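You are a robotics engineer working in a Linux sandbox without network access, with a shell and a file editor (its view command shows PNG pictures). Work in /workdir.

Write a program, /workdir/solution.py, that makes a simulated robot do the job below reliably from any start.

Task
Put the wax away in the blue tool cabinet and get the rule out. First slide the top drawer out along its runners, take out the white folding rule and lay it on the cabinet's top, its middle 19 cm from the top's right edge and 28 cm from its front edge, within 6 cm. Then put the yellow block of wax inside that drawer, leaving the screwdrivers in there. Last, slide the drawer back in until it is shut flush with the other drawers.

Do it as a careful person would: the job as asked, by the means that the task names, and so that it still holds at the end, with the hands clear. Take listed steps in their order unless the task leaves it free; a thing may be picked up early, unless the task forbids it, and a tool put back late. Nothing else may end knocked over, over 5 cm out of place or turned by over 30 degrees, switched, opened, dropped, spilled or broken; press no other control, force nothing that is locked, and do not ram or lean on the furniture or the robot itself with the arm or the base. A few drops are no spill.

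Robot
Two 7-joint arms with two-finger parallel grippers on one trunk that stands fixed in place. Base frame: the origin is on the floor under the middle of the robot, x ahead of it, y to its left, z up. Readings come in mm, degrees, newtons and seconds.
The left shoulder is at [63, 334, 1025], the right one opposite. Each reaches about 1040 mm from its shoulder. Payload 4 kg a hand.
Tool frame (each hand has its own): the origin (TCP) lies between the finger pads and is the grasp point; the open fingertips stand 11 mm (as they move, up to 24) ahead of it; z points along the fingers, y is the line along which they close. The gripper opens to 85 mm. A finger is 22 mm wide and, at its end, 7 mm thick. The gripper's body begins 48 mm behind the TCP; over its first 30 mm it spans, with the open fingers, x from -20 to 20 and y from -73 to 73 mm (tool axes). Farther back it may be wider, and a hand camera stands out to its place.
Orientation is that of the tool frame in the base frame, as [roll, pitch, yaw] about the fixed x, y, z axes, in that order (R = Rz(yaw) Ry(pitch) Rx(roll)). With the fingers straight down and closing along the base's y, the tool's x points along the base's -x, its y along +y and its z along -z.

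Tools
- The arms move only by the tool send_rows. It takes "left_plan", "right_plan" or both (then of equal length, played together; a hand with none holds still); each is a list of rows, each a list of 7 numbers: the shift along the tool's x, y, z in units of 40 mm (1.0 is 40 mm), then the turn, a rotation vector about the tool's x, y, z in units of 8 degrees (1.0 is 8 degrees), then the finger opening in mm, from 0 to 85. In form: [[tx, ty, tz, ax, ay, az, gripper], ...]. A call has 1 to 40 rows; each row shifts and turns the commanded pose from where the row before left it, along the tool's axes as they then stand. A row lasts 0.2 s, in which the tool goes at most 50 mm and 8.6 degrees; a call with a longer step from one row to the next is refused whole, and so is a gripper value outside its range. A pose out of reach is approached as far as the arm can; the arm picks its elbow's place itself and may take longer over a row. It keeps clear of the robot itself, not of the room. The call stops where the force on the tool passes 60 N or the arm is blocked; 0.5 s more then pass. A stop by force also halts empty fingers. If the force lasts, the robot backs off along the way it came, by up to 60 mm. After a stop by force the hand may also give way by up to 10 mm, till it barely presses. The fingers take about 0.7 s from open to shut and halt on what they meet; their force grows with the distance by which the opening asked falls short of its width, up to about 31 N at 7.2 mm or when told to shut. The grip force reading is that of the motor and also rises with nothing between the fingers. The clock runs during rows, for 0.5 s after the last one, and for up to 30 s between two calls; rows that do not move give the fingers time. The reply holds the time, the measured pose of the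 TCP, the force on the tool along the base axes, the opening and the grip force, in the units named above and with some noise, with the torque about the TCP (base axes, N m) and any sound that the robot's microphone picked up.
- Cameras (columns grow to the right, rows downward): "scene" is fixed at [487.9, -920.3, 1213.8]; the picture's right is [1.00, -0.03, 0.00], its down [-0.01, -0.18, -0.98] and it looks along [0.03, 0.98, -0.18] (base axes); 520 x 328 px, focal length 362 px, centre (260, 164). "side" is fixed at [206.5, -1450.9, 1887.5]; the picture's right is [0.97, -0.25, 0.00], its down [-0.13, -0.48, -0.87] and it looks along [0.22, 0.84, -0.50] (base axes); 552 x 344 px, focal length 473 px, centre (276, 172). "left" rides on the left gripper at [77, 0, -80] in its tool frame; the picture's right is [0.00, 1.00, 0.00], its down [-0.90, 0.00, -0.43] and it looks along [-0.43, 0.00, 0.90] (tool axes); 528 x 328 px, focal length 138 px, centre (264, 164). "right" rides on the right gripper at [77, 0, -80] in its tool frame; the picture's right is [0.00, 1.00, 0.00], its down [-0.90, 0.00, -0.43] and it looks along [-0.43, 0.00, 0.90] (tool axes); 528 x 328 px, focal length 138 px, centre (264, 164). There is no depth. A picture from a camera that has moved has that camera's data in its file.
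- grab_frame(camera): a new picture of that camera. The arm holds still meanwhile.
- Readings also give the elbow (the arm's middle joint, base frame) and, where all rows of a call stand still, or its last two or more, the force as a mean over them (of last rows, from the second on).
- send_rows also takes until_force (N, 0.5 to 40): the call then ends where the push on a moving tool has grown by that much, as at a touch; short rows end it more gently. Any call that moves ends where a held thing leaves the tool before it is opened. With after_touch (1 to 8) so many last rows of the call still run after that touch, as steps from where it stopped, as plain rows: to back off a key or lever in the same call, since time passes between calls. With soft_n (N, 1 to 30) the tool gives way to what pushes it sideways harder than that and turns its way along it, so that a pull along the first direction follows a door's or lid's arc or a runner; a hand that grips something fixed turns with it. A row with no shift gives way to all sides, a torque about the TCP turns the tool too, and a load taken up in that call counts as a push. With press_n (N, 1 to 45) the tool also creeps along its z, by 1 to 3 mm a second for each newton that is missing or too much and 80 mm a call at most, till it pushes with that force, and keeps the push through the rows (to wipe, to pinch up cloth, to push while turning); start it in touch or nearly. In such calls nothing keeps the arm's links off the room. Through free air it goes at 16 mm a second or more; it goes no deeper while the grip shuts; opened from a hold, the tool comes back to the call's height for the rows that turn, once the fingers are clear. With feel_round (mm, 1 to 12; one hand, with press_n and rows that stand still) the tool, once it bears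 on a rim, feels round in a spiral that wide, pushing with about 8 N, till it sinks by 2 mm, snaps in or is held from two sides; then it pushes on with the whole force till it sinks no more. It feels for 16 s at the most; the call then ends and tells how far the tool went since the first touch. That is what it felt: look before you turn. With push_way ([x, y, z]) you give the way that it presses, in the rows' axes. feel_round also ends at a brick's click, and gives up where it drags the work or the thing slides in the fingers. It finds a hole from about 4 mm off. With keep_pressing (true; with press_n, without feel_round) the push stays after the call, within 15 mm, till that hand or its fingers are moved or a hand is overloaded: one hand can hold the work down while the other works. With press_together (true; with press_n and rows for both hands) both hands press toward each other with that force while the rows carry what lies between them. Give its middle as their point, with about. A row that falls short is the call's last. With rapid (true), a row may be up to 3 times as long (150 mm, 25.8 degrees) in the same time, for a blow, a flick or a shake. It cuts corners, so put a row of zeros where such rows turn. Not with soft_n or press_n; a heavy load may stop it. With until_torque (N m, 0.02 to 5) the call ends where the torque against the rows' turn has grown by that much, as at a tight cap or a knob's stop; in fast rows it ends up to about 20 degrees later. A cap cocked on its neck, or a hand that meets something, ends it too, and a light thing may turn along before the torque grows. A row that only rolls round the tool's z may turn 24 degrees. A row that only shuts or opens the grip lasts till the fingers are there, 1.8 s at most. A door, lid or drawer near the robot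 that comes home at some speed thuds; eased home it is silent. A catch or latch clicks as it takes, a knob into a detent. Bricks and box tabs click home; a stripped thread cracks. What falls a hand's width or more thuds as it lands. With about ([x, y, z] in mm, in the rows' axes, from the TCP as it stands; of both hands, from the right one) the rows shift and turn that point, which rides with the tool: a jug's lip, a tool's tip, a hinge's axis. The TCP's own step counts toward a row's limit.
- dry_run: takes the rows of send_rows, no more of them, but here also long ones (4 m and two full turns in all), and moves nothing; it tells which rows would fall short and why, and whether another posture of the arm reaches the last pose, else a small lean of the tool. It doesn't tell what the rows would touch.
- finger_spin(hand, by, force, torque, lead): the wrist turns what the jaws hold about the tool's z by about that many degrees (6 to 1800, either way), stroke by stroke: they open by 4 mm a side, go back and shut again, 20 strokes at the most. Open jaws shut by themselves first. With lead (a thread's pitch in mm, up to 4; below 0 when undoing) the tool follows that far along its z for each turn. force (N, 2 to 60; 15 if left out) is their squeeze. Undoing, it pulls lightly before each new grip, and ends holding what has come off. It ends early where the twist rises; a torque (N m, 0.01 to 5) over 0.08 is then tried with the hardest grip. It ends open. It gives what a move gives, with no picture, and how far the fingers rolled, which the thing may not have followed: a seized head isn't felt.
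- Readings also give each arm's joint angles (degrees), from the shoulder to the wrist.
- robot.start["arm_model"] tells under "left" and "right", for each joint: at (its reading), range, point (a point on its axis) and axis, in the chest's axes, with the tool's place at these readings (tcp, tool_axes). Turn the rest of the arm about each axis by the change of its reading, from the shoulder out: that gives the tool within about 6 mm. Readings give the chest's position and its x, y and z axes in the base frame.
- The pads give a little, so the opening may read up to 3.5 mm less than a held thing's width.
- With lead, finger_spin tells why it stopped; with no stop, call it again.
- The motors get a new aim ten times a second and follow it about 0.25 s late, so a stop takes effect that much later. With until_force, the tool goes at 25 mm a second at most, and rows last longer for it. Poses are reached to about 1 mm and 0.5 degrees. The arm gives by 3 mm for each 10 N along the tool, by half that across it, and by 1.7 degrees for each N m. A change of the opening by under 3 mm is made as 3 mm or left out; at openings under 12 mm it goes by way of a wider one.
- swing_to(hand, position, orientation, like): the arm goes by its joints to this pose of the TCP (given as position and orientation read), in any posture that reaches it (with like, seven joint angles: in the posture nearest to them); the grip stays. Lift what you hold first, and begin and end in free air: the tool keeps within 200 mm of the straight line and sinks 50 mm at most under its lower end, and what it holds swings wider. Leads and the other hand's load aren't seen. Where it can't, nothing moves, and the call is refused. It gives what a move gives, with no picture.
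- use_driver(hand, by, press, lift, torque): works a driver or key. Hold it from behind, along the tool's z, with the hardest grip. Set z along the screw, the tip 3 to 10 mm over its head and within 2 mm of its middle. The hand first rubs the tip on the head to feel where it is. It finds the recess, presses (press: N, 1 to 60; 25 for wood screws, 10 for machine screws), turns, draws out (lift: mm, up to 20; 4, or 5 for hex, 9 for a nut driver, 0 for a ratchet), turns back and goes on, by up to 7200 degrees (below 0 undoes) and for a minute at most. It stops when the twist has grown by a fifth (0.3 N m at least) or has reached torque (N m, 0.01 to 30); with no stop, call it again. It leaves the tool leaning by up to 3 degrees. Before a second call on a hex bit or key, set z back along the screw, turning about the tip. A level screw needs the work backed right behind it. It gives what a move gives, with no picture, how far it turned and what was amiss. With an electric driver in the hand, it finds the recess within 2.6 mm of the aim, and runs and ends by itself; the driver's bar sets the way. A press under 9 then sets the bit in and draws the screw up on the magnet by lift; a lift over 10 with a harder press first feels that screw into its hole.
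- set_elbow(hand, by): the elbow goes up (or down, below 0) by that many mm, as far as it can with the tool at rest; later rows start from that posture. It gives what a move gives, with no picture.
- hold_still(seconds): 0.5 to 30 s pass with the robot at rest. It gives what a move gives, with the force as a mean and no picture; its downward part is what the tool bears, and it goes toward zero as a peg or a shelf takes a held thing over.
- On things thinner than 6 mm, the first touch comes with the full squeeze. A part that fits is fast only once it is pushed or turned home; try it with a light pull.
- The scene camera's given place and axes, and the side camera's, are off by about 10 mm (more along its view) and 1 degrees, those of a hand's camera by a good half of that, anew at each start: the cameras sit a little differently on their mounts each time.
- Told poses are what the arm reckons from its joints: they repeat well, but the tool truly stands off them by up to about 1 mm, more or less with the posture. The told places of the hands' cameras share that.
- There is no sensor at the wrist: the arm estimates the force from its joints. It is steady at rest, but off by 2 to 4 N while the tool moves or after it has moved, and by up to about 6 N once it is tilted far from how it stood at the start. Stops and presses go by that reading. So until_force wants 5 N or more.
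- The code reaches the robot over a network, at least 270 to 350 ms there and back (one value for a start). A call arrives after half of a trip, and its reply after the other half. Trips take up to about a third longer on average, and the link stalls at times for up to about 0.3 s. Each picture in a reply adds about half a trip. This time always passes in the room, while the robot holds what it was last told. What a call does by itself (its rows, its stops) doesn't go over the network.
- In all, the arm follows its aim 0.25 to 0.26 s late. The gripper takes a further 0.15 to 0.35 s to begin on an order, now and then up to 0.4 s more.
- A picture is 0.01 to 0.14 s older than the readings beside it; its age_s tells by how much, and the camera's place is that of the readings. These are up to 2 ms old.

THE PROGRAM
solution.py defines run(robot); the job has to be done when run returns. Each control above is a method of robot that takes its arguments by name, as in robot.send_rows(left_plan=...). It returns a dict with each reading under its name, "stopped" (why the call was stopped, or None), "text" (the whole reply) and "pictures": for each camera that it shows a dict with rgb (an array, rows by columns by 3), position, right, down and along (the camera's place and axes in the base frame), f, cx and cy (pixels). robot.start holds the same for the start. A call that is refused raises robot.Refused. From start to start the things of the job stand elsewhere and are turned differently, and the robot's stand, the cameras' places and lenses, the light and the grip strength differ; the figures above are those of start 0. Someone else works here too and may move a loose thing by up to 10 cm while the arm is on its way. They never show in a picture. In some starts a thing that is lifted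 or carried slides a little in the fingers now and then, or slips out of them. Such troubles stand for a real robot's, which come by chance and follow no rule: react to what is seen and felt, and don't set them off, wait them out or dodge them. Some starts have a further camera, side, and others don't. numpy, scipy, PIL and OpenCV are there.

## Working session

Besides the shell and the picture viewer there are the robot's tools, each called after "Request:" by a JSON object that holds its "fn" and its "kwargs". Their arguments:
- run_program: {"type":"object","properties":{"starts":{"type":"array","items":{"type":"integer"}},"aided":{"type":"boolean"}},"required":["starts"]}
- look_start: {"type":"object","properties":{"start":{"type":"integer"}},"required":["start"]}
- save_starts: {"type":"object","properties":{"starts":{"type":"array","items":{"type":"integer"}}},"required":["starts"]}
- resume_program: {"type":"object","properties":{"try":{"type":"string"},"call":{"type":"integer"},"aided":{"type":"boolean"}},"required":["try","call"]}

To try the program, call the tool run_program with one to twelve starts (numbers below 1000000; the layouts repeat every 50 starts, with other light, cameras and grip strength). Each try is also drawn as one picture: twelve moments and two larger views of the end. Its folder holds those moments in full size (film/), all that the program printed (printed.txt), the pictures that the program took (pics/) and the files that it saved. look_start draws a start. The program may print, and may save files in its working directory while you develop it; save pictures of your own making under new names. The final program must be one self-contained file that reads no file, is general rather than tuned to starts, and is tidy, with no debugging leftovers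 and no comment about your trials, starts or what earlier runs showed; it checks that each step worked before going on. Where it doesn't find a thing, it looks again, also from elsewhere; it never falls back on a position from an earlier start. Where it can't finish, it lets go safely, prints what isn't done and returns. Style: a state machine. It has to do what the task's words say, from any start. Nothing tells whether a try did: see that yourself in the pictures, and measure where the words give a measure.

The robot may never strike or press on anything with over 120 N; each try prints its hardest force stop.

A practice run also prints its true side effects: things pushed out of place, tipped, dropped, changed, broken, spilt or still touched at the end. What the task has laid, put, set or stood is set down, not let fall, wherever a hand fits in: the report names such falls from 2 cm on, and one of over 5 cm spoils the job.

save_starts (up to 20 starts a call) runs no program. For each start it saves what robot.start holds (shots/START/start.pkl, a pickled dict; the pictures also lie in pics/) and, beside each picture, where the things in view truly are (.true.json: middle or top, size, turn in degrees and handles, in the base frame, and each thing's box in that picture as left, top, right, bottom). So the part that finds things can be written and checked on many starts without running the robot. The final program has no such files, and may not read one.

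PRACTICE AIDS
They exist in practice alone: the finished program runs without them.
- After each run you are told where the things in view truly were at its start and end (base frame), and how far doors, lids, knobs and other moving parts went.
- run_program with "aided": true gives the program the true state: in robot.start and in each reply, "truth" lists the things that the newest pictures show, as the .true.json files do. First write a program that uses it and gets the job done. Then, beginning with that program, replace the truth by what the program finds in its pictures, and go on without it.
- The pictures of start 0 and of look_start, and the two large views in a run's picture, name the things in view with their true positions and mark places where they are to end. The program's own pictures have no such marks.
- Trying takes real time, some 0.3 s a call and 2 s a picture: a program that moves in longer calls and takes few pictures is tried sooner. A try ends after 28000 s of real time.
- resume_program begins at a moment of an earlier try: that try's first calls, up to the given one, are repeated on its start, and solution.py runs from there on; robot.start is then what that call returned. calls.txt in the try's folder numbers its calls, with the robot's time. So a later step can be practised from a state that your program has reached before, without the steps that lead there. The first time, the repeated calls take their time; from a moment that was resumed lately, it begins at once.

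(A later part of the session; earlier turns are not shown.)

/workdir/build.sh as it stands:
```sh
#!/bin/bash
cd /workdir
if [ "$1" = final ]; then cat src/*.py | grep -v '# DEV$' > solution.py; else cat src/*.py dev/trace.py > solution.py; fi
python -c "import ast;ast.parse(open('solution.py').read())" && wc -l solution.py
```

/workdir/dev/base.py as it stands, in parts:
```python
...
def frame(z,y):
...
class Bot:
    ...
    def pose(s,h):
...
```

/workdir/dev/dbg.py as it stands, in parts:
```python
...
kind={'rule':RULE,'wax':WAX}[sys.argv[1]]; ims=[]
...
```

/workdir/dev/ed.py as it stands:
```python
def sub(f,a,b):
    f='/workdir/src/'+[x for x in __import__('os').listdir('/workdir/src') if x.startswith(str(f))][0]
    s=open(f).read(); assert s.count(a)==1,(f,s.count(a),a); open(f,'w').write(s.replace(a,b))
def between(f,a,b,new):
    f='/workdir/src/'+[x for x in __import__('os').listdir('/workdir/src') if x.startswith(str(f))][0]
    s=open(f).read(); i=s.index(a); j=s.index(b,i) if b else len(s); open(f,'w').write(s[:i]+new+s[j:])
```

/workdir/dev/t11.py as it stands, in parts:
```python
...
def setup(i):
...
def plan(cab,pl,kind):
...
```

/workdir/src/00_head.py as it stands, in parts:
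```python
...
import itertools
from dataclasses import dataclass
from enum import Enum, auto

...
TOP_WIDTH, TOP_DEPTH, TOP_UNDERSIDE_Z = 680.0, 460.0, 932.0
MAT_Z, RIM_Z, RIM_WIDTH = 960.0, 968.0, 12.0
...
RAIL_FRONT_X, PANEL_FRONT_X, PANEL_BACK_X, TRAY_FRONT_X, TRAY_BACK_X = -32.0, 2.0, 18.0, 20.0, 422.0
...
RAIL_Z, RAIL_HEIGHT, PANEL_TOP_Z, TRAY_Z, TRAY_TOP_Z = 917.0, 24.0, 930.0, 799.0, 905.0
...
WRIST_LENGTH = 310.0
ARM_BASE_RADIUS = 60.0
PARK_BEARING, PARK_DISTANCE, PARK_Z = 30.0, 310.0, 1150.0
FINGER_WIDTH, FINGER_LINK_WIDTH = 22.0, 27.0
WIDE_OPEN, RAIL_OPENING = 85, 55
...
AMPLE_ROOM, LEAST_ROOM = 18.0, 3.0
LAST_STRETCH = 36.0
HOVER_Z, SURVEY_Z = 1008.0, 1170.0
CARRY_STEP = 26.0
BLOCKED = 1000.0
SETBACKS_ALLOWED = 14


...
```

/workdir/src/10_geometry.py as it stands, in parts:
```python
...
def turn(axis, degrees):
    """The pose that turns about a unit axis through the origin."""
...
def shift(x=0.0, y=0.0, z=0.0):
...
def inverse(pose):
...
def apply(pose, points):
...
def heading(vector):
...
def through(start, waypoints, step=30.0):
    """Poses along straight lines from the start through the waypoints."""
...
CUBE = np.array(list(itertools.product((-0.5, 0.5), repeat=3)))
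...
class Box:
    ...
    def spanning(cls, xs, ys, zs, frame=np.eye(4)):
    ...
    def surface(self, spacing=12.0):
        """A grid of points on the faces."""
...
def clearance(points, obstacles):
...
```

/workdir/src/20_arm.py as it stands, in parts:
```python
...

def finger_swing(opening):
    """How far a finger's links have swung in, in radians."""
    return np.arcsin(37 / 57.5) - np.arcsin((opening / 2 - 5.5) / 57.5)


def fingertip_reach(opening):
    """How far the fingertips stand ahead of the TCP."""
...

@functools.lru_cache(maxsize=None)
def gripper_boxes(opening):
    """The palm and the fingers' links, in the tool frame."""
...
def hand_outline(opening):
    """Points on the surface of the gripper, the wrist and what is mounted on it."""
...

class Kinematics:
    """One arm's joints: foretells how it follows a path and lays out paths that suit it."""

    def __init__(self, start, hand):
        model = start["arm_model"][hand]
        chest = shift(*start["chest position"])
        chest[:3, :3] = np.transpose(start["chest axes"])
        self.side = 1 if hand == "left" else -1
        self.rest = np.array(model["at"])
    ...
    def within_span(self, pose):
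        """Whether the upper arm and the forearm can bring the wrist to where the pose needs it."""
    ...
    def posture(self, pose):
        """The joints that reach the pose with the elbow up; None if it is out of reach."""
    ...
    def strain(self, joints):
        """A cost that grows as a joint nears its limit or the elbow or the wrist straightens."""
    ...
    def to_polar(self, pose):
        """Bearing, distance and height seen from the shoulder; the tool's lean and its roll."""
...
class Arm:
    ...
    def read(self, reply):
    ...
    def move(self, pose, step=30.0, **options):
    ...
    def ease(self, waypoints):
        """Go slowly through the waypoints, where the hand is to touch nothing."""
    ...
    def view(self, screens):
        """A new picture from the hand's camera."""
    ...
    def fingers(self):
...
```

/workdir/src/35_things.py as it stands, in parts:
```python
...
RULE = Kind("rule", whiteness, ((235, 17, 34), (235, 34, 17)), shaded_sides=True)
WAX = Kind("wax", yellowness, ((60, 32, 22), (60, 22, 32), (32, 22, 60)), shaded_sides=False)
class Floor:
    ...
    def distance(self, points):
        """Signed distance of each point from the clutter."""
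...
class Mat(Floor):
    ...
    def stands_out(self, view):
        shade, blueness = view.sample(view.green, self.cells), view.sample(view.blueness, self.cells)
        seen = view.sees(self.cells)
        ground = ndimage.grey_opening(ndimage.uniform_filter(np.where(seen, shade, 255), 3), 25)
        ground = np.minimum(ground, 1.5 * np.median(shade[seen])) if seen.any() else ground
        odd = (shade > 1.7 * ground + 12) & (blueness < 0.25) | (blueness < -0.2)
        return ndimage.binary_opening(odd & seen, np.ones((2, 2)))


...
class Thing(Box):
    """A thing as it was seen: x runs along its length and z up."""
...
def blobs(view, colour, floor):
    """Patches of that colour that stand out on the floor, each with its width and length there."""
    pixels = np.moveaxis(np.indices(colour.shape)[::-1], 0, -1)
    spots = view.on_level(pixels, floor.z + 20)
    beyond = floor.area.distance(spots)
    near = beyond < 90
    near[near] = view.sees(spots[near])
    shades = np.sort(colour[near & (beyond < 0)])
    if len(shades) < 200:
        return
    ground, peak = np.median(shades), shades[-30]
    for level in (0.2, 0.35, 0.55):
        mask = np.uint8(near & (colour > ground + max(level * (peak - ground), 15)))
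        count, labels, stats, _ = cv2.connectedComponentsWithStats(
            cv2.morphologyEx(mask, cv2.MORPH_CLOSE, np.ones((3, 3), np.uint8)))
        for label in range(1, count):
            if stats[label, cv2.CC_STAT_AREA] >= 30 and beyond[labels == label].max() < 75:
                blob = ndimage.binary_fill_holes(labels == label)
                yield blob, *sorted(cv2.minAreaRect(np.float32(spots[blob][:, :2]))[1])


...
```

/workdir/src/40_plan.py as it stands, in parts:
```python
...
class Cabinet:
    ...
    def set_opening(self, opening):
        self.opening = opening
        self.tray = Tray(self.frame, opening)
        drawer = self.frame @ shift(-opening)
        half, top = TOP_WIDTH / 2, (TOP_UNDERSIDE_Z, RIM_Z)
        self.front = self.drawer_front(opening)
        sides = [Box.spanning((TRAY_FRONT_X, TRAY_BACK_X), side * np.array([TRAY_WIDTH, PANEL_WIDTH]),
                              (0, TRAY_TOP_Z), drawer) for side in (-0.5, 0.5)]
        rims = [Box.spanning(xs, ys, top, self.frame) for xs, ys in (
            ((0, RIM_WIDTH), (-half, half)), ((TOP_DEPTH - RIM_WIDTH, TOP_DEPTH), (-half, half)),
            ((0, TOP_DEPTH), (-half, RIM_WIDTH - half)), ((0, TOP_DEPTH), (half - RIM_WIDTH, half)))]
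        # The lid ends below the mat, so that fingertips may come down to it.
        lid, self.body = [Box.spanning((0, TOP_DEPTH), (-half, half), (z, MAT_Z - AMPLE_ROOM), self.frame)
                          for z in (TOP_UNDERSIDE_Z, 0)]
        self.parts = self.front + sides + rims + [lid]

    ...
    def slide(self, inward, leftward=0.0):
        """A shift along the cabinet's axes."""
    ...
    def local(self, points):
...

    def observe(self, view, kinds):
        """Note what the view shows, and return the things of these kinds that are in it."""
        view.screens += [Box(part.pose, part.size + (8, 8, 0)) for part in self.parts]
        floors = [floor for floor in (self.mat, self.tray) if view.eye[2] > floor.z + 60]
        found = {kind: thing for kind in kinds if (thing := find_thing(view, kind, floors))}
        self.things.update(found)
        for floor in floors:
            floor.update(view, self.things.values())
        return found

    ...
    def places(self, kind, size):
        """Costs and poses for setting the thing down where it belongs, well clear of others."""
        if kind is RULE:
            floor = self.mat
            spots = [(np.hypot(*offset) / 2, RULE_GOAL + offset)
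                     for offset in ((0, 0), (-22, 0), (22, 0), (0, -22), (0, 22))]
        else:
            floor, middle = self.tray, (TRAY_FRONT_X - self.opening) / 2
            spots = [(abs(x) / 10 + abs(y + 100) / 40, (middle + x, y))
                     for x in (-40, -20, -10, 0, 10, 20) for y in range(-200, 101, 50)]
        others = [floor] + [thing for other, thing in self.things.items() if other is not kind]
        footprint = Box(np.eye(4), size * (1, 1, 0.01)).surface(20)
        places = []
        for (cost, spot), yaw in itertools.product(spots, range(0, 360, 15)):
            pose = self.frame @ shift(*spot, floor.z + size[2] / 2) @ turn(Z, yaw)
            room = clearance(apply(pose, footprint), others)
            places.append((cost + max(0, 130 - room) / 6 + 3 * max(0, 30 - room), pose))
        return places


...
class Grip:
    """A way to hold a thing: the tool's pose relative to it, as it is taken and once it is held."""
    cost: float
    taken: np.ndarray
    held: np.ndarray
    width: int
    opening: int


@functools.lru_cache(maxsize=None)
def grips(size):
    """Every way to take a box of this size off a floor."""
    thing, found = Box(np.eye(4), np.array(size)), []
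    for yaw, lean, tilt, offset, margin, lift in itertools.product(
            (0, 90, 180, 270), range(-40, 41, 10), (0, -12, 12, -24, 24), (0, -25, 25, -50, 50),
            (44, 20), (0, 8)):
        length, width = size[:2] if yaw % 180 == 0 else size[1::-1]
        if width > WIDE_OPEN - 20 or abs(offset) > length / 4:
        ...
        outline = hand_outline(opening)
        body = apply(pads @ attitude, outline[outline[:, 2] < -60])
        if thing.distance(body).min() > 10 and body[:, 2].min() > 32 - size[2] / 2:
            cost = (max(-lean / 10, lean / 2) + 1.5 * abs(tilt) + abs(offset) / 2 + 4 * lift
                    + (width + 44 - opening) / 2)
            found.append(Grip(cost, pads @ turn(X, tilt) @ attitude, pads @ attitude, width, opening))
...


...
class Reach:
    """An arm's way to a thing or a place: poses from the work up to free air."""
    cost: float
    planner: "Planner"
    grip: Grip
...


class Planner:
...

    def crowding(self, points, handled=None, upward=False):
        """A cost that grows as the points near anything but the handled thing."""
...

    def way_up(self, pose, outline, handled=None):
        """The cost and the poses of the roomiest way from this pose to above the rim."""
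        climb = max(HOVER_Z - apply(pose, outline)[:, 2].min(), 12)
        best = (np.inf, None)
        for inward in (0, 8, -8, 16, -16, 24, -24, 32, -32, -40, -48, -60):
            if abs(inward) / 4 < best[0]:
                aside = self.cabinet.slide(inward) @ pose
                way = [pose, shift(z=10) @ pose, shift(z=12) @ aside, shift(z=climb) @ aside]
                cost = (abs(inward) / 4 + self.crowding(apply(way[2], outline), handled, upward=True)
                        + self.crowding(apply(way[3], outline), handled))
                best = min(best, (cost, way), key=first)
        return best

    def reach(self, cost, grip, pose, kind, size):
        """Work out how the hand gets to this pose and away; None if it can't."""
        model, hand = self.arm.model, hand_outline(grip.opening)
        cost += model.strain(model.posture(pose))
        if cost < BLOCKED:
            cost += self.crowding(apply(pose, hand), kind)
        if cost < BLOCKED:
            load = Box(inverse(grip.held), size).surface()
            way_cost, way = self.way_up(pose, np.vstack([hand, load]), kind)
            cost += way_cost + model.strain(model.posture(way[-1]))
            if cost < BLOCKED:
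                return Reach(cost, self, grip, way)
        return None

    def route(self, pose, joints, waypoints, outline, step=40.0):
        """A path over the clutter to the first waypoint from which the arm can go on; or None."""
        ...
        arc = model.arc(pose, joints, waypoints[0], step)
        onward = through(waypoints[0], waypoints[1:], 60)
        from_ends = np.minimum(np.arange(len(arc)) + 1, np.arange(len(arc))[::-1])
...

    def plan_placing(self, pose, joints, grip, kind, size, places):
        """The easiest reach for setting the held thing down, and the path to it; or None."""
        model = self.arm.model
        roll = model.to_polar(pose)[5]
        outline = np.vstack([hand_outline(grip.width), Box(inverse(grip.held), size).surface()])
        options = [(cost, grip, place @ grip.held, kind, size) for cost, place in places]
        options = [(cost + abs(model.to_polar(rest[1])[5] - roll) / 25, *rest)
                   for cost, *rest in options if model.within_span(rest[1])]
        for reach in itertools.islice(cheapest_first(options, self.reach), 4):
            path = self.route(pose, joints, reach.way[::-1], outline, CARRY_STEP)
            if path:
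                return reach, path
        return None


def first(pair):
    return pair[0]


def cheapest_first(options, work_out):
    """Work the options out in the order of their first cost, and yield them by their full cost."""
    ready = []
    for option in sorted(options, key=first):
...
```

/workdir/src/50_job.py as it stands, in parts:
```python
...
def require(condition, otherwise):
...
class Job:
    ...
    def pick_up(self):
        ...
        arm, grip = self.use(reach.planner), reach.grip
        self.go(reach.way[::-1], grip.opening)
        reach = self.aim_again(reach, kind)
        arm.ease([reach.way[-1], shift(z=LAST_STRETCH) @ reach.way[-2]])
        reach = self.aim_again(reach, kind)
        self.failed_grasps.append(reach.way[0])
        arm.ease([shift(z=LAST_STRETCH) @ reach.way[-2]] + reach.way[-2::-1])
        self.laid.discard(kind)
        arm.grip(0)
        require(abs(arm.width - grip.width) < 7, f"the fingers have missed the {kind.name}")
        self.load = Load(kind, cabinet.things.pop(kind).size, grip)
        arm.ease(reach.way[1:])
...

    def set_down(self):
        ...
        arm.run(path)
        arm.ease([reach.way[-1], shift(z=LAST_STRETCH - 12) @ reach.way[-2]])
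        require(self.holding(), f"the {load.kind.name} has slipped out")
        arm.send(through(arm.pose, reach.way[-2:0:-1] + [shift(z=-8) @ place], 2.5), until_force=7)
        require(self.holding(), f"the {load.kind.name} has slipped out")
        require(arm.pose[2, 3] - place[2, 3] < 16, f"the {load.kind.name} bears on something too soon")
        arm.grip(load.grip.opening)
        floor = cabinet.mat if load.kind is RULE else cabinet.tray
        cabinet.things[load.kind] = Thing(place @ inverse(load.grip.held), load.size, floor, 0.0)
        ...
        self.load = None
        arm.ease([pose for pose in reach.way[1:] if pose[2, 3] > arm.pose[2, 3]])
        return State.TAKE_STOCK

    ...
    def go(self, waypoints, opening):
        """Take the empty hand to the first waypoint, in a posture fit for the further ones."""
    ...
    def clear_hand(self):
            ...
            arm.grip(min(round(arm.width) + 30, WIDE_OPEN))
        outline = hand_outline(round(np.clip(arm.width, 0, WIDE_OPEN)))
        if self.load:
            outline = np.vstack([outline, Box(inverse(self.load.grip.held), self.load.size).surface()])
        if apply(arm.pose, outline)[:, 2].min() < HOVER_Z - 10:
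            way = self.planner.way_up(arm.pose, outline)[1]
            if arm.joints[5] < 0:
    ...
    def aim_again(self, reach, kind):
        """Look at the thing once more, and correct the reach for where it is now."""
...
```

View /workdir/view/z.png

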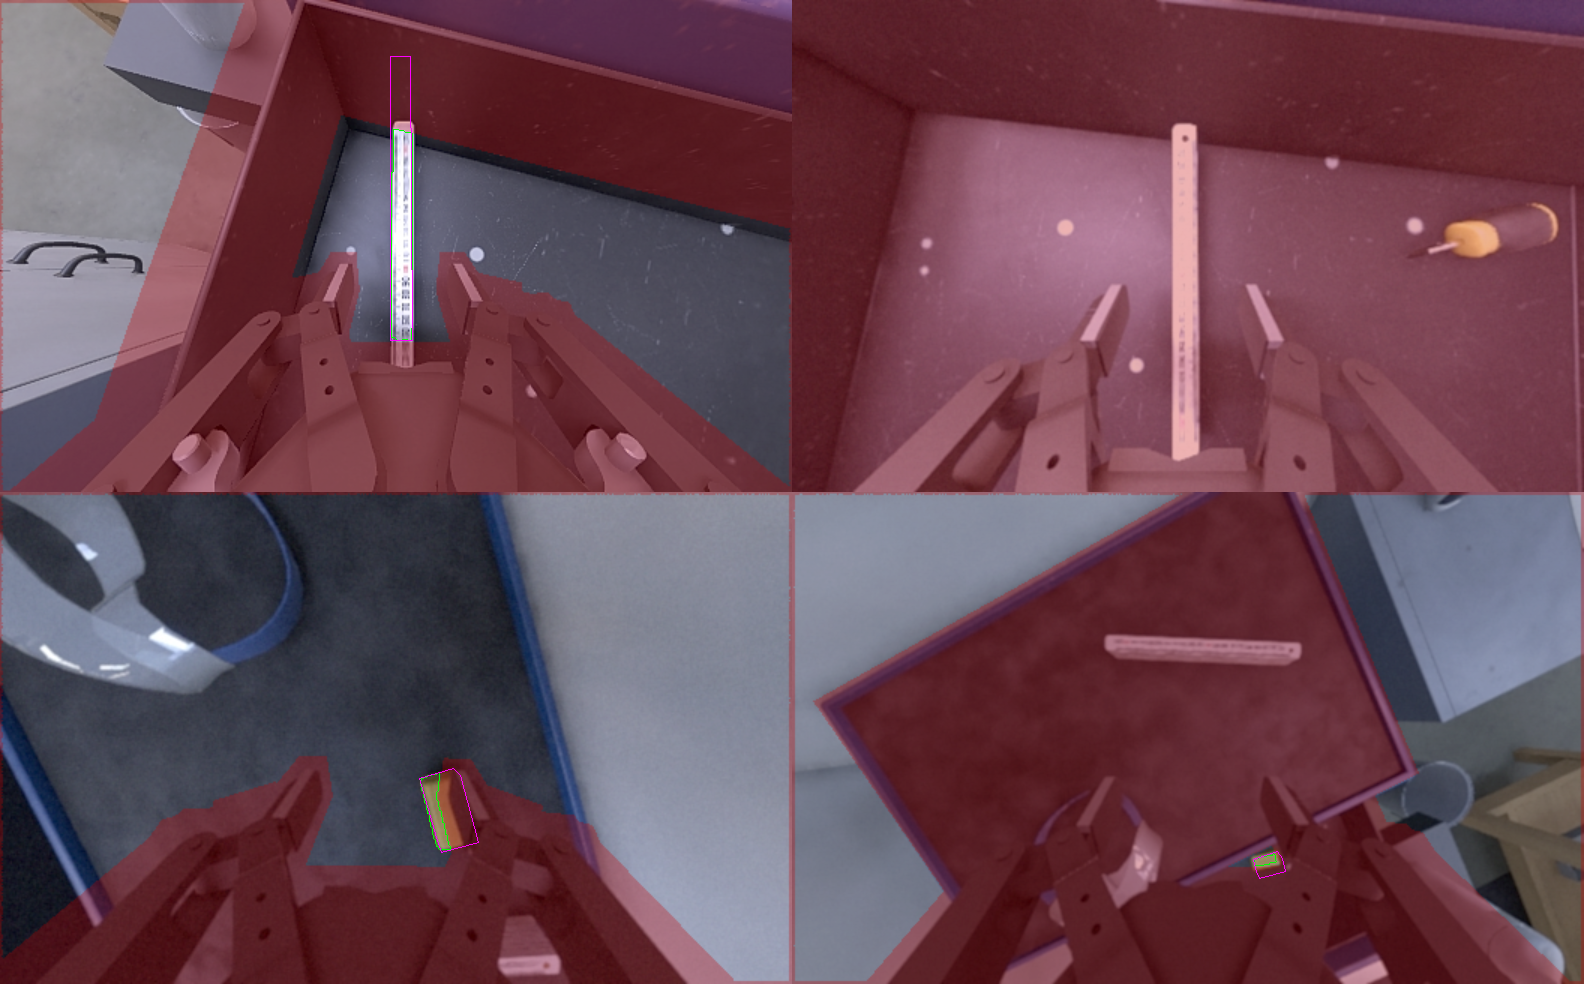

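```bash
cd /workdir && python - <<'E'
exec(open('dev/ed.py').read())
between(35,'    ground, peak = np.median(shades)','        count, labels','''    peak = shades[-30]
    glare = cv2.blur(cv2.morphologyEx(colour, cv2.MORPH_OPEN, np.ones((35, 35), np.uint8)), (9, 9))
    grounds = [(np.median(shades), level) for level in (0.2, 0.35, 0.55, 0.8)] + [(glare, 0.35)]
    for ground, level in grounds:
        mask = np.uint8(near & (colour > ground + np.maximum(level * (peak - ground), 15)))
''')
sub(35,'odd = (shade > 1.7 * ground + 12) & (blueness < 0.25) | (blueness < -0.2)','odd = (shade > 1.7 * ground + 12) | (np.abs(blueness) > 0.2)')
sub(40,'''        view.screens += [Box(part.pose, part.size + (8, 8, 0)) for part in self.parts]
''','''        for part in self.parts:
            # Only a part's top counts as a screen, so that a thing at its foot is seen whole.
            depth = min(part.size[2], 40)
            view.screens.append(Box(part.pose @ shift(z=(part.size[2] - depth) / 2),
                                    np.array([*part.size[:2] + 8, depth + 4])))
''')
sub('00','ARM_BASE_RADIUS = 60.0','ARM_BASE_RADIUS = 57.0')
sub('00','CARRY_STEP = 26.0\n','CARRY_STEP = 26.0\nSIDE_TILTS = (0, -12, 12, -21, 21, -28, 28)\nWIDE_MARGIN, NARROW_MARGIN = 44, 20\n')
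sub(40,'for x in (-40, -20, -10, 0, 10, 20) for y in range(-200, 101, 50)]','for x in (-30, 0, 25) for y in (-190, -100, -10)]')
sub(40,'''range(-40, 41, 10), (0, -12, 12, -24, 24), (0, -25, 25, -50, 50),
            (44, 20), (0, 8)):''','''range(-40, 41, 10), SIDE_TILTS, (0, -25, 25, -50, 50),
            (WIDE_MARGIN, NARROW_MARGIN), (0, 8)):''')
sub(40,'(width + 44 - opening)','(width + WIDE_MARGIN - opening)')
between(40,'    def way_up','    def route','''    def way_up(self, pose, outline, handled=None):
        """The cost and the poses of the roomiest way from this pose to above the rim."""
        climb = max(HOVER_Z - apply(pose, outline)[:, 2].min(), 12)
        lifted, best = shift(z=6) @ pose, (np.inf, None)
        for inward in sorted(range(-60, 41, 4), key=abs):
            if abs(inward) / 4 < best[0]:
                aside = self.cabinet.slide(inward) @ lifted
                cost = abs(inward) / 4 + self.crowding(apply(aside, outline), handled, upward=True)
                best = min(best, (cost, [pose, lifted, aside, shift(z=climb - 6) @ aside]), key=first)
        return best

    def reach(self, cost, grip, pose, kind, size):
        """Work out how the hand gets to this pose and away; None if it can't."""
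        model, hand = self.arm.model, hand_outline(grip.opening)
        cost += self.crowding(apply(shift(z=3) @ pose, hand), kind)
        if cost < BLOCKED:
            cost += model.strain(model.posture(pose))
        if cost < BLOCKED:
            way_cost, way = self.way_up(pose, grip.outline(size), kind)
            cost += (way_cost + self.crowding(apply(way[-1], hand), kind)
                     + model.strain(model.posture(way[-1])))
            if cost < BLOCKED:
                return Reach(cost, self, grip, way)
        return None

''')
between(40,'    def plan_placing','def first(pair)','''    def plan_placing(self, pose, joints, grip, kind, size, places):
        """The easiest reach for setting the held thing down, and the path to it; or None."""
        model = self.arm.model
        roll = model.to_polar(pose)[5]
        grip = replace(grip, opening=grip.width + NARROW_MARGIN)
        options = []
        for tilt in SIDE_TILTS if kind is WAX else (0,):
            tilting = turn(np.cross(grip.held[:3, 1], Z), tilt)
            tilting = shift(z=-size[2] / 2 - apply(tilting, CUBE * size)[:, 2].min()) @ tilting
            for cost, place in places:
                tool = place @ tilting @ grip.held
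                if model.within_span(tool):
                    cost += 1.5 * abs(tilt) + abs(model.to_polar(tool)[5] - roll) / 25
                    options.append((cost, grip, tool, kind, size))
        for reach in itertools.islice(cheapest_first(options, self.reach), 4):
            path = self.route(pose, joints, reach.way[::-1], grip.outline(size), CARRY_STEP)
            if path:
                return reach, path
        return None


''')
sub(40,'''    width: int
    opening: int
''','''    width: int
    opening: int

    def outline(self, size):
        """Points on the hand and on the held thing, in the tool frame."""
        return np.vstack([hand_outline(self.opening), Box(inverse(self.held), size).surface()])
''')
sub('00','import dataclass\n','import dataclass, replace\n')
sub(50,'''        require(abs(arm.width - grip.width) < 7, f"the fingers have missed the {kind.name}")
''','''        excess = arm.width - grip.width
        require(-6 < excess < 6 + 25 * abs(arm.pose[2, 1]), f"the fingers have missed the {kind.name}")
        if excess > 4:
            grip = replace(grip, held=grip.taken)  # It hasn't squared up with the tilted fingers.
''')
sub(50,'''        arm.grip(load.grip.opening)
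        floor =''','''        dip = NARROW_MARGIN / 2 * abs(place[2, 1])  # The lower finger of a tilted hand sinks as it opens.
        if dip > 1:
            arm.move(shift(z=dip) @ arm.pose)
        arm.grip(reach.grip.opening)
        floor =''')
sub(50,'''        arm.ease([pose for pose in reach.way[1:] if pose[2, 3] > arm.pose[2, 3]])
''','''        arm.ease([pose for pose in reach.way[1:] if pose[2, 3] > arm.pose[2, 3] - 4])
        arm.grip(WIDE_OPEN)
''')
sub(50,'''        outline = hand_outline(round(np.clip(arm.width, 0, WIDE_OPEN)))
        if self.load:
            outline = np.vstack([outline, Box(inverse(self.load.grip.held), self.load.size).surface()])
''','''        outline = self.load.grip.outline(self.load.size) if self.load else hand_outline(arm.opening)
''')
E
cat > dev/t12.py <<'E'
__name__='x'; exec(open('dev/t11.py').read())
th,C,cab,pl=setup(4); print(cab.opening)
w=th['beeswax block']; cab.things[WAX]=Thing(shift(*w['centre'])@turn(Z,w['yaw']),np.array(WAX.sizes[0]),cab.mat,1)
def room(r,size):
    if r is None: return
    return round(clearance(apply(r.way[0],hand_outline(r.grip.opening)),cab.parts),1),round(clearance(apply(r.way[2],r.grip.outline(size)),cab.parts+[cab.body]),1)
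for a in sys.argv[1:]:
    if a=='w': k=WAX
    else:
        u,v,y=map(float,a.split(',')); k=RULE
        cab.things[RULE]=Thing(C@shift(u-cab.opening,v,816)@turn(Z,y),np.array(RULE.sizes[0]),cab.tray,1)
    r,p,txt=plan(cab,pl,k); print(a,txt,room(r,cab.things[k].size),room(p,cab.things[k].size),flush=True)
E
(python dev/t12.py 129,-26,90 129,-60,110 129,-100,135 > /tmp/a.txt & python dev/t12.py w 145,-60,90 140,-60,0 > /tmp/b.txt; wait); cat /tmp/a.txt /tmp/b.txt;  python dev/dbg.py rule runs/011_start5/shot_10* runs/011_start13/shot_10* runs/011_start22/shot_10*
```

```text
runs/011_start5/shot_10_left.pkl True [(np.float64(0.93), [-173.0, -209.0, 816.0], (235, 17, 34), 34), (np.float64(0.93), [-173.0, -209.0, 816.0], (235, 17, 34), 2), (np.float64(0.9), [-173.0, -210.0, 816.0], (235, 17, 34), 34)]
runs/011_start13/shot_10_left.pkl True [(np.float64(0.97), [-168.0, -32.0, 816.0], (235, 17, 34), 34), (np.float64(0.97), [-168.0, -32.0, 816.0], (235, 17, 34), 2), (np.float64(0.86), [-166.0, -33.0, 816.0], (235, 17, 34), 34)]
runs/011_start22/shot_10_left.pkl True [(np.float64(0.98), [-191.0, -208.0, 816.0], (235, 17, 34), 34), (np.float64(0.98), [-191.0, -208.0, 816.0], (235, 17, 34), 2), (np.float64(0.98), [-191.0, -208.0, 816.0], (235, 17, 34), 2)]Traceback (most recent call last):
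  File "/workdir/dev/t12.py", line 1, in <module>
    __name__='x'; exec(open('dev/t11.py').read())
                  ~~~~^^^^^^^^^^^^^^^^^^^^^^^^^^^
  File "<string>", line 1, in <module>
  File "<string>", line 2, in <module>
  File "/workdir/src/40_plan.py", line 129, in <module>
    @dataclass
     ^^^^^^^^^
    return wrap(cls)
    return _process_class(cls, init, repr, eq, order, unsafe_hash,
                          frozen, match_args, kw_only, slots,
                          weakref_slot)
    and _is_type(type, cls, dataclasses, dataclasses.KW_ONLY,
        ~~~~~~~~^^^^^^^^^^^^^^^^^^^^^^^^^^^^^^^^^^^^^^^^^^^^^
                 _is_kw_only))):
                 ^^^^^^^^^^^^
    ns = sys.modules.get(cls.__module__).__dict__
         ^^^^^^^^^^^^^^^^^^^^^^^^^^^^^^^^^^^^^^^^
AttributeError: 'NoneType' object has no attribute '__dict__'. Did you mean: '__dir__'?
Traceback (most recent call last):
  File "/workdir/dev/t12.py", line 1, in <module>
    __name__='x'; exec(open('dev/t11.py').read())
                  ~~~~^^^^^^^^^^^^^^^^^^^^^^^^^^^
  File "<string>", line 1, in <module>
  File "<string>", line 2, in <module>
  File "/workdir/src/40_plan.py", line 129, in <module>
    @dataclass
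     ^^^^^^^^^
AttributeError: 'NoneType' object has no attribute '__dict__'. Did you mean: '__dir__'?
```

```bash
cd /workdir && python - <<'E'
exec(open('dev/ed.py').read())
sub(40,'planner: "Planner"','planner: object')
E
(python dev/t12.py 129,-26,90 129,-60,110 129,-100,135 > /tmp/a.txt & python dev/t12.py w 145,-60,90 140,-60,0 > /tmp/b.txt; wait); cat /tmp/a.txt /tmp/b.txt
```

```text
157.0
129,-26,90 NONE -> NONE 26.8s None None
129,-60,110 NONE -> NONE 16.6s None None
129,-100,135 NONE -> NONE 8.4s None None
157.0
w l c3/g3 o76 r771 l(-0,-30) roll-0 aside0 -> l c90/g3 o52 r648 l(-32,-5) roll-104 aside-8 30.0s (np.float64(29.9), np.float64(24.0)) (np.float64(11.6), np.float64(3.0))
145,-60,90 NONE -> NONE 8.0s None None
140,-60,0 NONE -> NONE 7.1s None None
```

```bash
cd /workdir && cat > dev/t13.py <<'E'
__name__='x'; exec(open('dev/t11.py').read())
th,C,cab,pl=setup(4); print(cab.opening)
u,v,y=map(float,sys.argv[1].split(','))
t=Thing(C@shift(u-cab.opening,v,816)@turn(Z,y),np.array(RULE.sizes[0]),cab.tray,1); res=[]
for g in grips(tuple(t.size)):
    if g.opening>40 or abs(g.held[0,3])>15: continue
    p=t.pose@g.taken; out=hand_outline(g.opening); pts=apply(p,out)
    d=np.min([b.distance(pts) for b in cab.parts],axis=0)
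    if d.min()<-3: continue
    ups=[(clearance(apply(cab.slide(k)@shift(z=6),pts),cab.parts+[cab.body]),k) for k in range(-30,20,2)]
    res.append((round(min(d.min(),max(ups)[0]),1),round(d.min(),1),out[d.argmin()].round().tolist(),np.round(max(ups),1).tolist(),(inverse(C)@p)[:3,2].round(2).tolist(),round(p[2,3]),[round(q.arm.model.strain(q.arm.model.posture(p))) for q in pl]))
for r in sorted(res,reverse=True)[:24]: print(*r)
for w in (0,37,52,85): print(w,np.abs(hand_outline(w)[hand_outline(w)[:,2]>-100,1]).max())
E
python dev/t13.py 129,-26,90
```

```text
157.0
2.8 7.0 [0.0, -65.0, -65.0] [2.8, -4.0] [0.47, -0.0, -0.88] 844 [14, 6]
2.8 7.0 [-14.0, 65.0, -65.0] [2.8, -4.0] [0.47, 0.0, -0.88] 844 [14, 6]
2.4 2.4 [35.0, 48.0, -135.0] [2.8, -4.0] [0.47, -0.0, -0.88] 836 [15, 6]
2.4 2.4 [35.0, -48.0, -135.0] [2.8, -4.0] [0.47, 0.0, -0.88] 836 [15, 6]
2.0 7.0 [-14.0, 69.0, -77.0] [2.0, -6.0] [0.46, 0.17, -0.87] 837 [4, 16]
2.0 7.0 [-14.0, -69.0, -77.0] [2.0, -6.0] [0.46, -0.17, -0.87] 837 [1020, 0]
2.0 5.8 [-14.0, 65.0, -65.0] [2.0, -6.0] [0.46, 0.17, -0.87] 845 [3, 16]
2.0 5.8 [-14.0, -65.0, -65.0] [2.0, -6.0] [0.46, -0.17, -0.87] 845 [1019, 0]
2.0 5.3 [46.0, 48.0, -135.0] [2.0, -6.0] [0.46, 0.17, -0.87] 845 [3, 16]
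2.0 5.3 [46.0, -48.0, -135.0] [2.0, -6.0] [0.46, -0.17, -0.87] 845 [1019, 0]
2.0 2.5 [0.0, 69.0, -77.0] [2.0, -12.0] [0.36, 0.64, -0.68] 845 [3, 1000]
2.0 2.5 [0.0, -69.0, -77.0] [2.0, -12.0] [0.36, -0.64, -0.68] 845 [7, 11]
1.9 2.9 [46.0, 48.0, -135.0] [1.9, -12.0] [0.36, -0.64, -0.68] 837 [9, 10]
1.9 2.9 [46.0, -48.0, -135.0] [1.9, -12.0] [0.36, 0.64, -0.68] 837 [4, 1000]
1.8 2.4 [14.0, 69.0, -77.0] [1.8, -14.0] [0.31, 0.5, -0.81] 836 [0, 1000]
1.8 2.4 [14.0, -69.0, -77.0] [1.8, -14.0] [0.31, -0.5, -0.81] 836 [0, 16]
1.8 2.4 [-14.0, 69.0, -77.0] [1.8, -14.0] [0.31, -0.5, -0.81] 836 [0, 0]
1.8 2.4 [-14.0, -69.0, -77.0] [1.8, -14.0] [0.31, 0.5, -0.81] 836 [0, 1000]
1.7 4.2 [-14.0, 69.0, -77.0] [1.7, -12.0] [0.36, -0.64, -0.68] 837 [0, 0]
1.7 4.2 [-14.0, -69.0, -77.0] [1.7, -12.0] [0.36, 0.64, -0.68] 837 [0, 1000]
1.7 2.5 [0.0, 69.0, -77.0] [1.7, -12.0] [0.36, -0.64, -0.68] 845 [0, 0]
1.7 2.5 [0.0, -69.0, -77.0] [1.7, -12.0] [0.36, 0.64, -0.68] 845 [0, 1000]
1.6 1.6 [-14.0, 69.0, -77.0] [2.9, -12.0] [0.36, -0.0, -0.93] 834 [3, 6]
1.6 1.6 [-14.0, -69.0, -77.0] [2.9, -12.0] [0.36, -0.0, -0.93] 834 [3, 6]
0 64.77035787333251
37 68.91824828912954
52 69.47710012172105
85 76.61402253304837
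```

```bash
cd /workdir && python dev/m.py 2 1.5 0.6 runs/011_start4/shot_0[78]* runs/011_start5/shot_10* runs/011_start21/shot_1[3]*; ls runs/011_start4/film
```

```text
00_0s.png
01_21s.png
02_37s.png
03_61s.png
04_90s.png
05_105s.png
06_127s.png
07_144s.png
08_169s.png
09_207s.png
10_230s.png
11_269s.png
```

View /workdir/view/z.png

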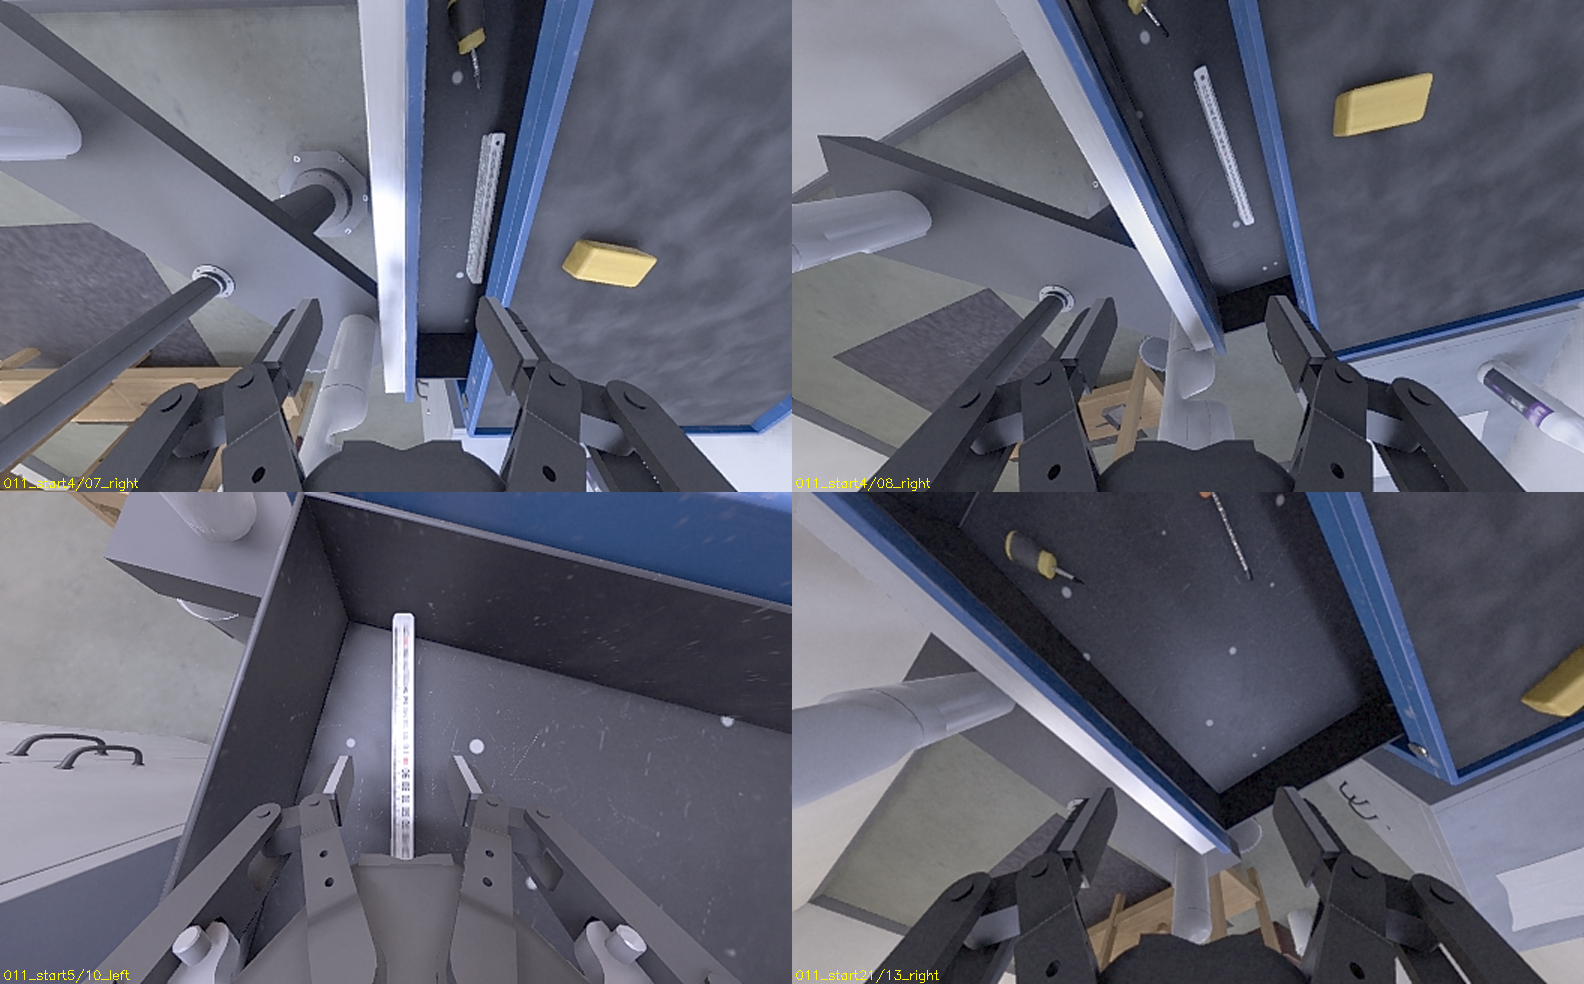

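```bash
cd /workdir && python - <<'E'
exec(open('dev/ed.py').read())
between(20,'@functools.lru_cache(maxsize=None)\ndef gripper_boxes','class Kinematics','''def finger_links(opening):
    """For each link of the fingers: its two ends in the tool's y and z, its thickness and width."""
    tip, half, swing = fingertip_reach(opening), opening / 2, finger_swing(opening)
    knuckle = (30.6 + 31.8 * np.cos(swing - 0.13), -83.5 + 31.8 * np.sin(swing - 0.13))
    links = [((half + 4, tip - 4), (half + 4, tip - 38), 8, FINGER_WIDTH),
             ((half + 8, tip - 43), (half + 25.5, tip - 51), 13, FINGER_LINK_WIDTH),
             ((half + 25, tip - 51), knuckle, 15, FINGER_LINK_WIDTH),
             (knuckle, (30.6, -83.5), 15, FINGER_LINK_WIDTH),
             ((13, -77), (half + 7.5, tip - 45), 12, 40)]
    return [(np.multiply(a, (side, 1)), np.multiply(b, (side, 1)), thickness, width)
            for side in (-1, 1) for a, b, thickness, width in links]


def gripper_boxes(opening):
    """The palm and the fingers' links, in the tool frame."""
    return [PALM] + [Box(shift(0, *(a + b) / 2) @ turn(X, heading(b - a)),
                         np.array([width, np.linalg.norm(b - a) + thickness, thickness]))
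                     for a, b, thickness, width in finger_links(opening)]


@functools.lru_cache(maxsize=None)
def hand_outline(opening):
    """Points on the surface of the gripper, the wrist and what is mounted on it."""
    fingers = [(x, y + np.sign(y) * thickness / 2 * np.sin(angle), z + thickness / 2 * np.cos(angle))
               for a, b, thickness, width in finger_links(opening) for y, z in np.linspace(a, b, 4)
               for x in (-width / 2, width / 2) for angle in np.linspace(0, np.pi, 7)]
    barrel = [(radius * np.cos(angle), radius * np.sin(angle), z)
              for angle in np.radians(np.arange(0, 360, 22.5))
              for z in np.arange(-350, -84, 12) for radius in [np.interp(z, (-300, -200), (56, 40))]]
    return np.vstack([fingers, barrel] + [box.surface(14) for box in [PALM] + WRIST_FITTINGS])


''')
sub(20,'def finger_swing','''PALM = Box.spanning((-20, 20), (-38, 38), (-100, -55))
WRIST_FITTINGS = [Box.spanning((-58, -35), (-20, 20), (-125, -80)),
                  Box.spanning((60, 97), (-15, 15), (-120, -78)),
                  Box.spanning((35, 80), (-48, 48), (-170, -135))]


def finger_swing''')
sub(40,'outline[outline[:, 2] < -60]','outline[outline[:, 2] < -54]')
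between(40,'    def crowding','    def route','''    def crowding(self, points, handled=None):
        """A cost that grows as the points near anything but the handled thing."""
        cabinet = self.cabinet
        solid = clearance(points, cabinet.parts + self.other_bulk)
        loose = clearance(points, [cabinet.mat, cabinet.tray]
                          + [thing for kind, thing in cabinet.things.items() if kind is not handled])
        return (max(0, AMPLE_ROOM - solid) ** 2 / 4 + BLOCKED * (solid < LEAST_ROOM)
                + 2 * max(0, AMPLE_ROOM - loose))

    def reach(self, cost, grip, pose, kind, size):
        """Work out how the hand gets to this pose and away; None if it can't."""
        model = self.arm.model
        cost += self.crowding(apply(pose, hand_outline(grip.opening)), kind)
        if cost < BLOCKED:
            cost += model.strain(model.posture(pose))
        if cost >= BLOCKED:
            return None
        outline = grip.outline(size)
        way, tightest = self.cabinet.way_up(pose, outline)
        cost += (max(self.crowding(apply(each, outline), kind) for each in (way[2], tightest, way[-1]))
                 + model.strain(model.posture(way[-1])))
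        return Reach(cost, self, grip, way) if cost < BLOCKED else None

''')
sub(40,'''    def observe(self''','''    def way_up(self, pose, outline):
        """Poses from this one up to above the rim, and the one of them with the least room.

        Out of the drawer, the way keeps the outline away from the panel and from the top's edge.
        """
        x, _, z = self.local(apply(pose, outline)).T
        panel_x = TRAY_FRONT_X - self.opening
        in_drawer = z.min() < MAT_Z - 20 and self.local(pose[:3, 3])[0] > panel_x
        way, rooms, inward = [pose], [np.inf], 0.0
        for lift in np.arange(WAY_STEP, max(HOVER_Z - z.min(), LAST_STRETCH) + WAY_STEP, WAY_STEP):
            low = panel_x - x[z + lift < PANEL_TOP_Z + WAY_STEP].min(initial=1e3)
            high = -x[(z + lift > TOP_UNDERSIDE_Z - WAY_STEP)
                      & (z + lift < RIM_Z + WAY_STEP)].max(initial=-1e3)
            if in_drawer:
                room = min((high - low) / 2, AMPLE_ROOM)
                inward = min(max(inward, low + room), high - room)
            rooms.append(high - low)
            way.append(shift(z=lift) @ self.slide(inward) @ pose)
        return way, way[np.argmin(rooms)]

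    def observe(self''')
sub(40,'''        lid, self.body = [Box.spanning((0, TOP_DEPTH), (-half, half), (z, MAT_Z - AMPLE_ROOM), self.frame)
                          for z in (TOP_UNDERSIDE_Z, 0)]
''','''        lid = Box.spanning((0, TOP_DEPTH), (-half, half), (TOP_UNDERSIDE_Z, MAT_Z - AMPLE_ROOM), self.frame)
''')
sub(40,'onward = through(waypoints[0], waypoints[1:], 60)','onward = through(waypoints[0], waypoints[1:], 50)')
sub(40,'reach.way[::-1], grip.outline','[reach.way[-1], reach.way[0]], grip.outline')
sub('00','LAST_STRETCH = 36.0\n','WAY_STEP, LAST_STEPS = 6.0, 6\nLAST_STRETCH = WAY_STEP * LAST_STEPS\n')
sub(50,'''        self.go(reach.way[::-1], grip.opening)
        reach = self.aim_again(reach, kind)
        arm.ease([reach.way[-1], shift(z=LAST_STRETCH) @ reach.way[-2]])
''','''        self.go([reach.way[-1], reach.way[0]], WIDE_OPEN)
        reach = self.aim_again(reach, kind)
        arm.grip(grip.opening)
        arm.ease(reach.way[LAST_STEPS:][::-1])
''')
sub(50,'arm.ease([shift(z=LAST_STRETCH) @ reach.way[-2]] + reach.way[-2::-1])','arm.ease(reach.way[LAST_STEPS::-1])')
sub(50,'arm.ease([reach.way[-1], shift(z=LAST_STRETCH - 12) @ reach.way[-2]])','arm.ease(reach.way[LAST_STEPS:][::-1])')
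sub(50,'reach.way[-2:0:-1] + [shift(z=-8) @ place], 2.5)','reach.way[LAST_STEPS::-1] + [shift(z=-8) @ place], 3.1)')
sub(50,'arm.ease([pose for pose in reach.way[1:] if pose[2, 3] > arm.pose[2, 3] - 4])','arm.ease([pose for pose in reach.way if pose[2, 3] > arm.pose[2, 3]])')
sub(50,'way = self.planner.way_up(arm.pose, outline)[1]','way = self.cabinet.way_up(arm.pose, outline)[0]')
E
sed -i 's/round(clearance(apply(r.way\[2\],r.grip.outline(size)),cab.parts+\[cab.body\]),1)/[round(clearance(apply(p,r.grip.outline(size)),cab.parts)) for p in r.way[::2]],[round(cab.local(p[:3,3])[0]) for p in r.way[::2]]/' dev/t12.py
(python dev/t12.py 129,-26,90 129,-60,110 129,-100,135 > /tmp/a.txt & python dev/t12.py w 145,-60,90 140,-60,0 > /tmp/b.txt; wait); cat /tmp/a.txt /tmp/b.txt
```

```text
157.0
129,-26,90 r c112/g30 o37 r364 l(-10,-6) roll30 aside-34 -> r c0/g30 o37 r528 l(-0,-0) roll24 aside0 12.2s (np.float64(8.4), [8, 4, 2, 2, 3, 8, 12, 17, 20, 21, 26, 34, 34, 35, 38, 44, 52, 62, 70], [-30, -53, -53, -53, -54, -58, -61, -64, -64, -64, -64, -64, -64, -64, -64, -64, -64, -64, -64]) (np.float64(27.3), [18, 30, 42, 54, 66], [280, 280, 280, 280, 280])
129,-60,110 r c173/g56 o37 r348 l(-14,-16) roll50 aside-46 -> r c0/g56 o37 r548 l(-0,-0) roll37 aside0 10.5s (np.float64(3.8), [4, 4, 4, 4, 4, 5, 10, 13, 12, 17, 16, 18, 18, 18, 18, 24, 33, 44, 55], [-41, -44, -44, -44, -44, -45, -50, -55, -69, -79, -82, -86, -86, -86, -86, -86, -86, -86, -86]) (np.float64(30.8), [18, 30, 42, 54, 66], [292, 292, 292, 292, 292])
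129,-100,135 NONE -> NONE 6.7s None None
157.0
w r c0/g0 o76 r437 l(0,-0) roll122 aside0 -> r c115/g0 o52 r372 l(-12,1) roll177 aside-22 16.2s (np.float64(31.1), [18, 30, 42, 49, 56], [84, 84, 84, 84, 84]) (np.float64(7.4), [7, 3, 3, 3, 4, 6, 9, 12, 14, 20, 26, 32, 32, 32, 36, 40, 46, 55], [-46, -55, -55, -55, -55, -57, -60, -63, -69, -69, -69, -69, -69, -69, -69, -69, -69, -69])
145,-60,90 NONE -> NONE 7.8s None None
140,-60,0 NONE -> NONE 6.7s None None
```

```bash
cd /workdir && python - <<'E'
exec(open('dev/ed.py').read())
sub(40,'''        return (max(0, AMPLE_ROOM - solid) ** 2 / 4 + BLOCKED * (solid < LEAST_ROOM)
                + 2 * max(0, AMPLE_ROOM - loose))''','''        if solid < LEAST_ROOM:
            return BLOCKED
        return 20 * max(0, AMPLE_ROOM / solid - 1) + 2 * max(0, AMPLE_ROOM - loose)''')
sub(40,'above the rim, and the one of them with the least room.','above the rim.')
sub(40,'way, rooms, inward = [pose], [np.inf], 0.0','way, inward = [pose], 0.0')
sub(40,'''            rooms.append(high - low)
''','')
sub(40,'return way, way[np.argmin(rooms)]','return way')
sub(40,'''        way, tightest = self.cabinet.way_up(pose, outline)
        cost += (max(self.crowding(apply(each, outline), kind) for each in (way[2], tightest, way[-1]))
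                 + model.strain(model.posture(way[-1])))
''','''        way = self.cabinet.way_up(pose, outline)
        cost += model.strain(model.posture(way[-1]))
        if cost < BLOCKED:
            cost += max(self.crowding(apply(each, outline), kind) for each in way[2::3])
''')
sub(50,'outline)[0]','outline)')
E
(python dev/t12.py 129,-26,90 129,-60,110 129,-100,120 > /tmp/a.txt & python dev/t12.py w 140,-60,90 110,-60,80 > /tmp/b.txt; wait); cat /tmp/a.txt /tmp/b.txt
```

```text
157.0
129,-26,90 r c169/g55 o37 r360 l(-19,-23) roll32 aside-18 -> r c0/g55 o37 r526 l(4,-9) roll24 aside0 14.9s (np.float64(6.2), [6, 7, 6, 5, 5, 4, 6, 13, 19, 18, 18, 18, 19, 24, 26, 31, 40, 49], [-34, -35, -36, -37, -38, -38, -40, -50, -51, -52, -52, -52, -52, -52, -52, -52, -52, -52]) (np.float64(32.9), [18, 30, 42, 54, 66], [279, 279, 279, 279, 279])
129,-60,110 r c212/g57 o37 r350 l(-21,-9) roll-133 aside-46 -> r c2/g57 o37 r545 l(-8,6) roll-128 aside0 12.7s (np.float64(5.2), [5, 4, 4, 4, 4, 3, 10, 13, 11, 15, 16, 18, 18, 18, 18, 24, 33, 44, 55], [-41, -40, -40, -41, -41, -42, -48, -54, -69, -80, -84, -87, -87, -87, -87, -87, -87, -87, -87]) (np.float64(30.6), [18, 30, 42, 54, 66], [287, 287, 287, 287, 287])
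129,-100,120 NONE -> NONE 9.4s None None
157.0
w r c2/g2 o76 r440 l(17,11) roll122 aside0 -> r c131/g2 o52 r298 l(-21,19) roll180 aside-20 15.7s (np.float64(30.6), [18, 30, 42, 49, 56], [88, 88, 88, 88, 88]) (np.float64(6.9), [7, 5, 5, 5, 5, 7, 10, 12, 14, 20, 28, 31, 31, 32, 34, 39, 47, 56], [-47, -59, -59, -59, -59, -61, -62, -63, -65, -67, -67, -67, -67, -67, -67, -67, -67, -67])
140,-60,90 r c264/g74 o37 r346 l(-42,22) roll23 aside-36 -> r c5/g74 o37 r527 l(40,-4) roll-95 aside0 9.6s (np.float64(3.2), [3, 7, 3, 4, 4, 4, 4, 7, 13, 19, 24, 24, 24, 29, 32, 37, 44, 53], [-21, -37, -41, -42, -43, -43, -43, -47, -52, -57, -57, -57, -57, -57, -57, -57, -57, -57]) (np.float64(32.6), [18, 30, 42, 54, 66], [282, 282, 282, 282, 282])
110,-60,80 r c195/g94 o37 r378 l(-33,22) roll9 aside-17 -> r c4/g94 o37 r525 l(30,-0) roll-90 aside0 14.6s (np.float64(9.4), [9, 4, 4, 4, 4, 4, 8, 12, 18, 22, 23, 22, 22, 22, 23, 29, 38, 48], [-42, -46, -46, -46, -46, -46, -50, -55, -59, -59, -59, -59, -59, -59, -59, -59, -59, -59]) (np.float64(32.7), [18, 30, 42, 54, 66], [294, 294, 294, 294, 294])
```

```bash
cd /workdir && ./build.sh
```

```text
1480 solution.py
```

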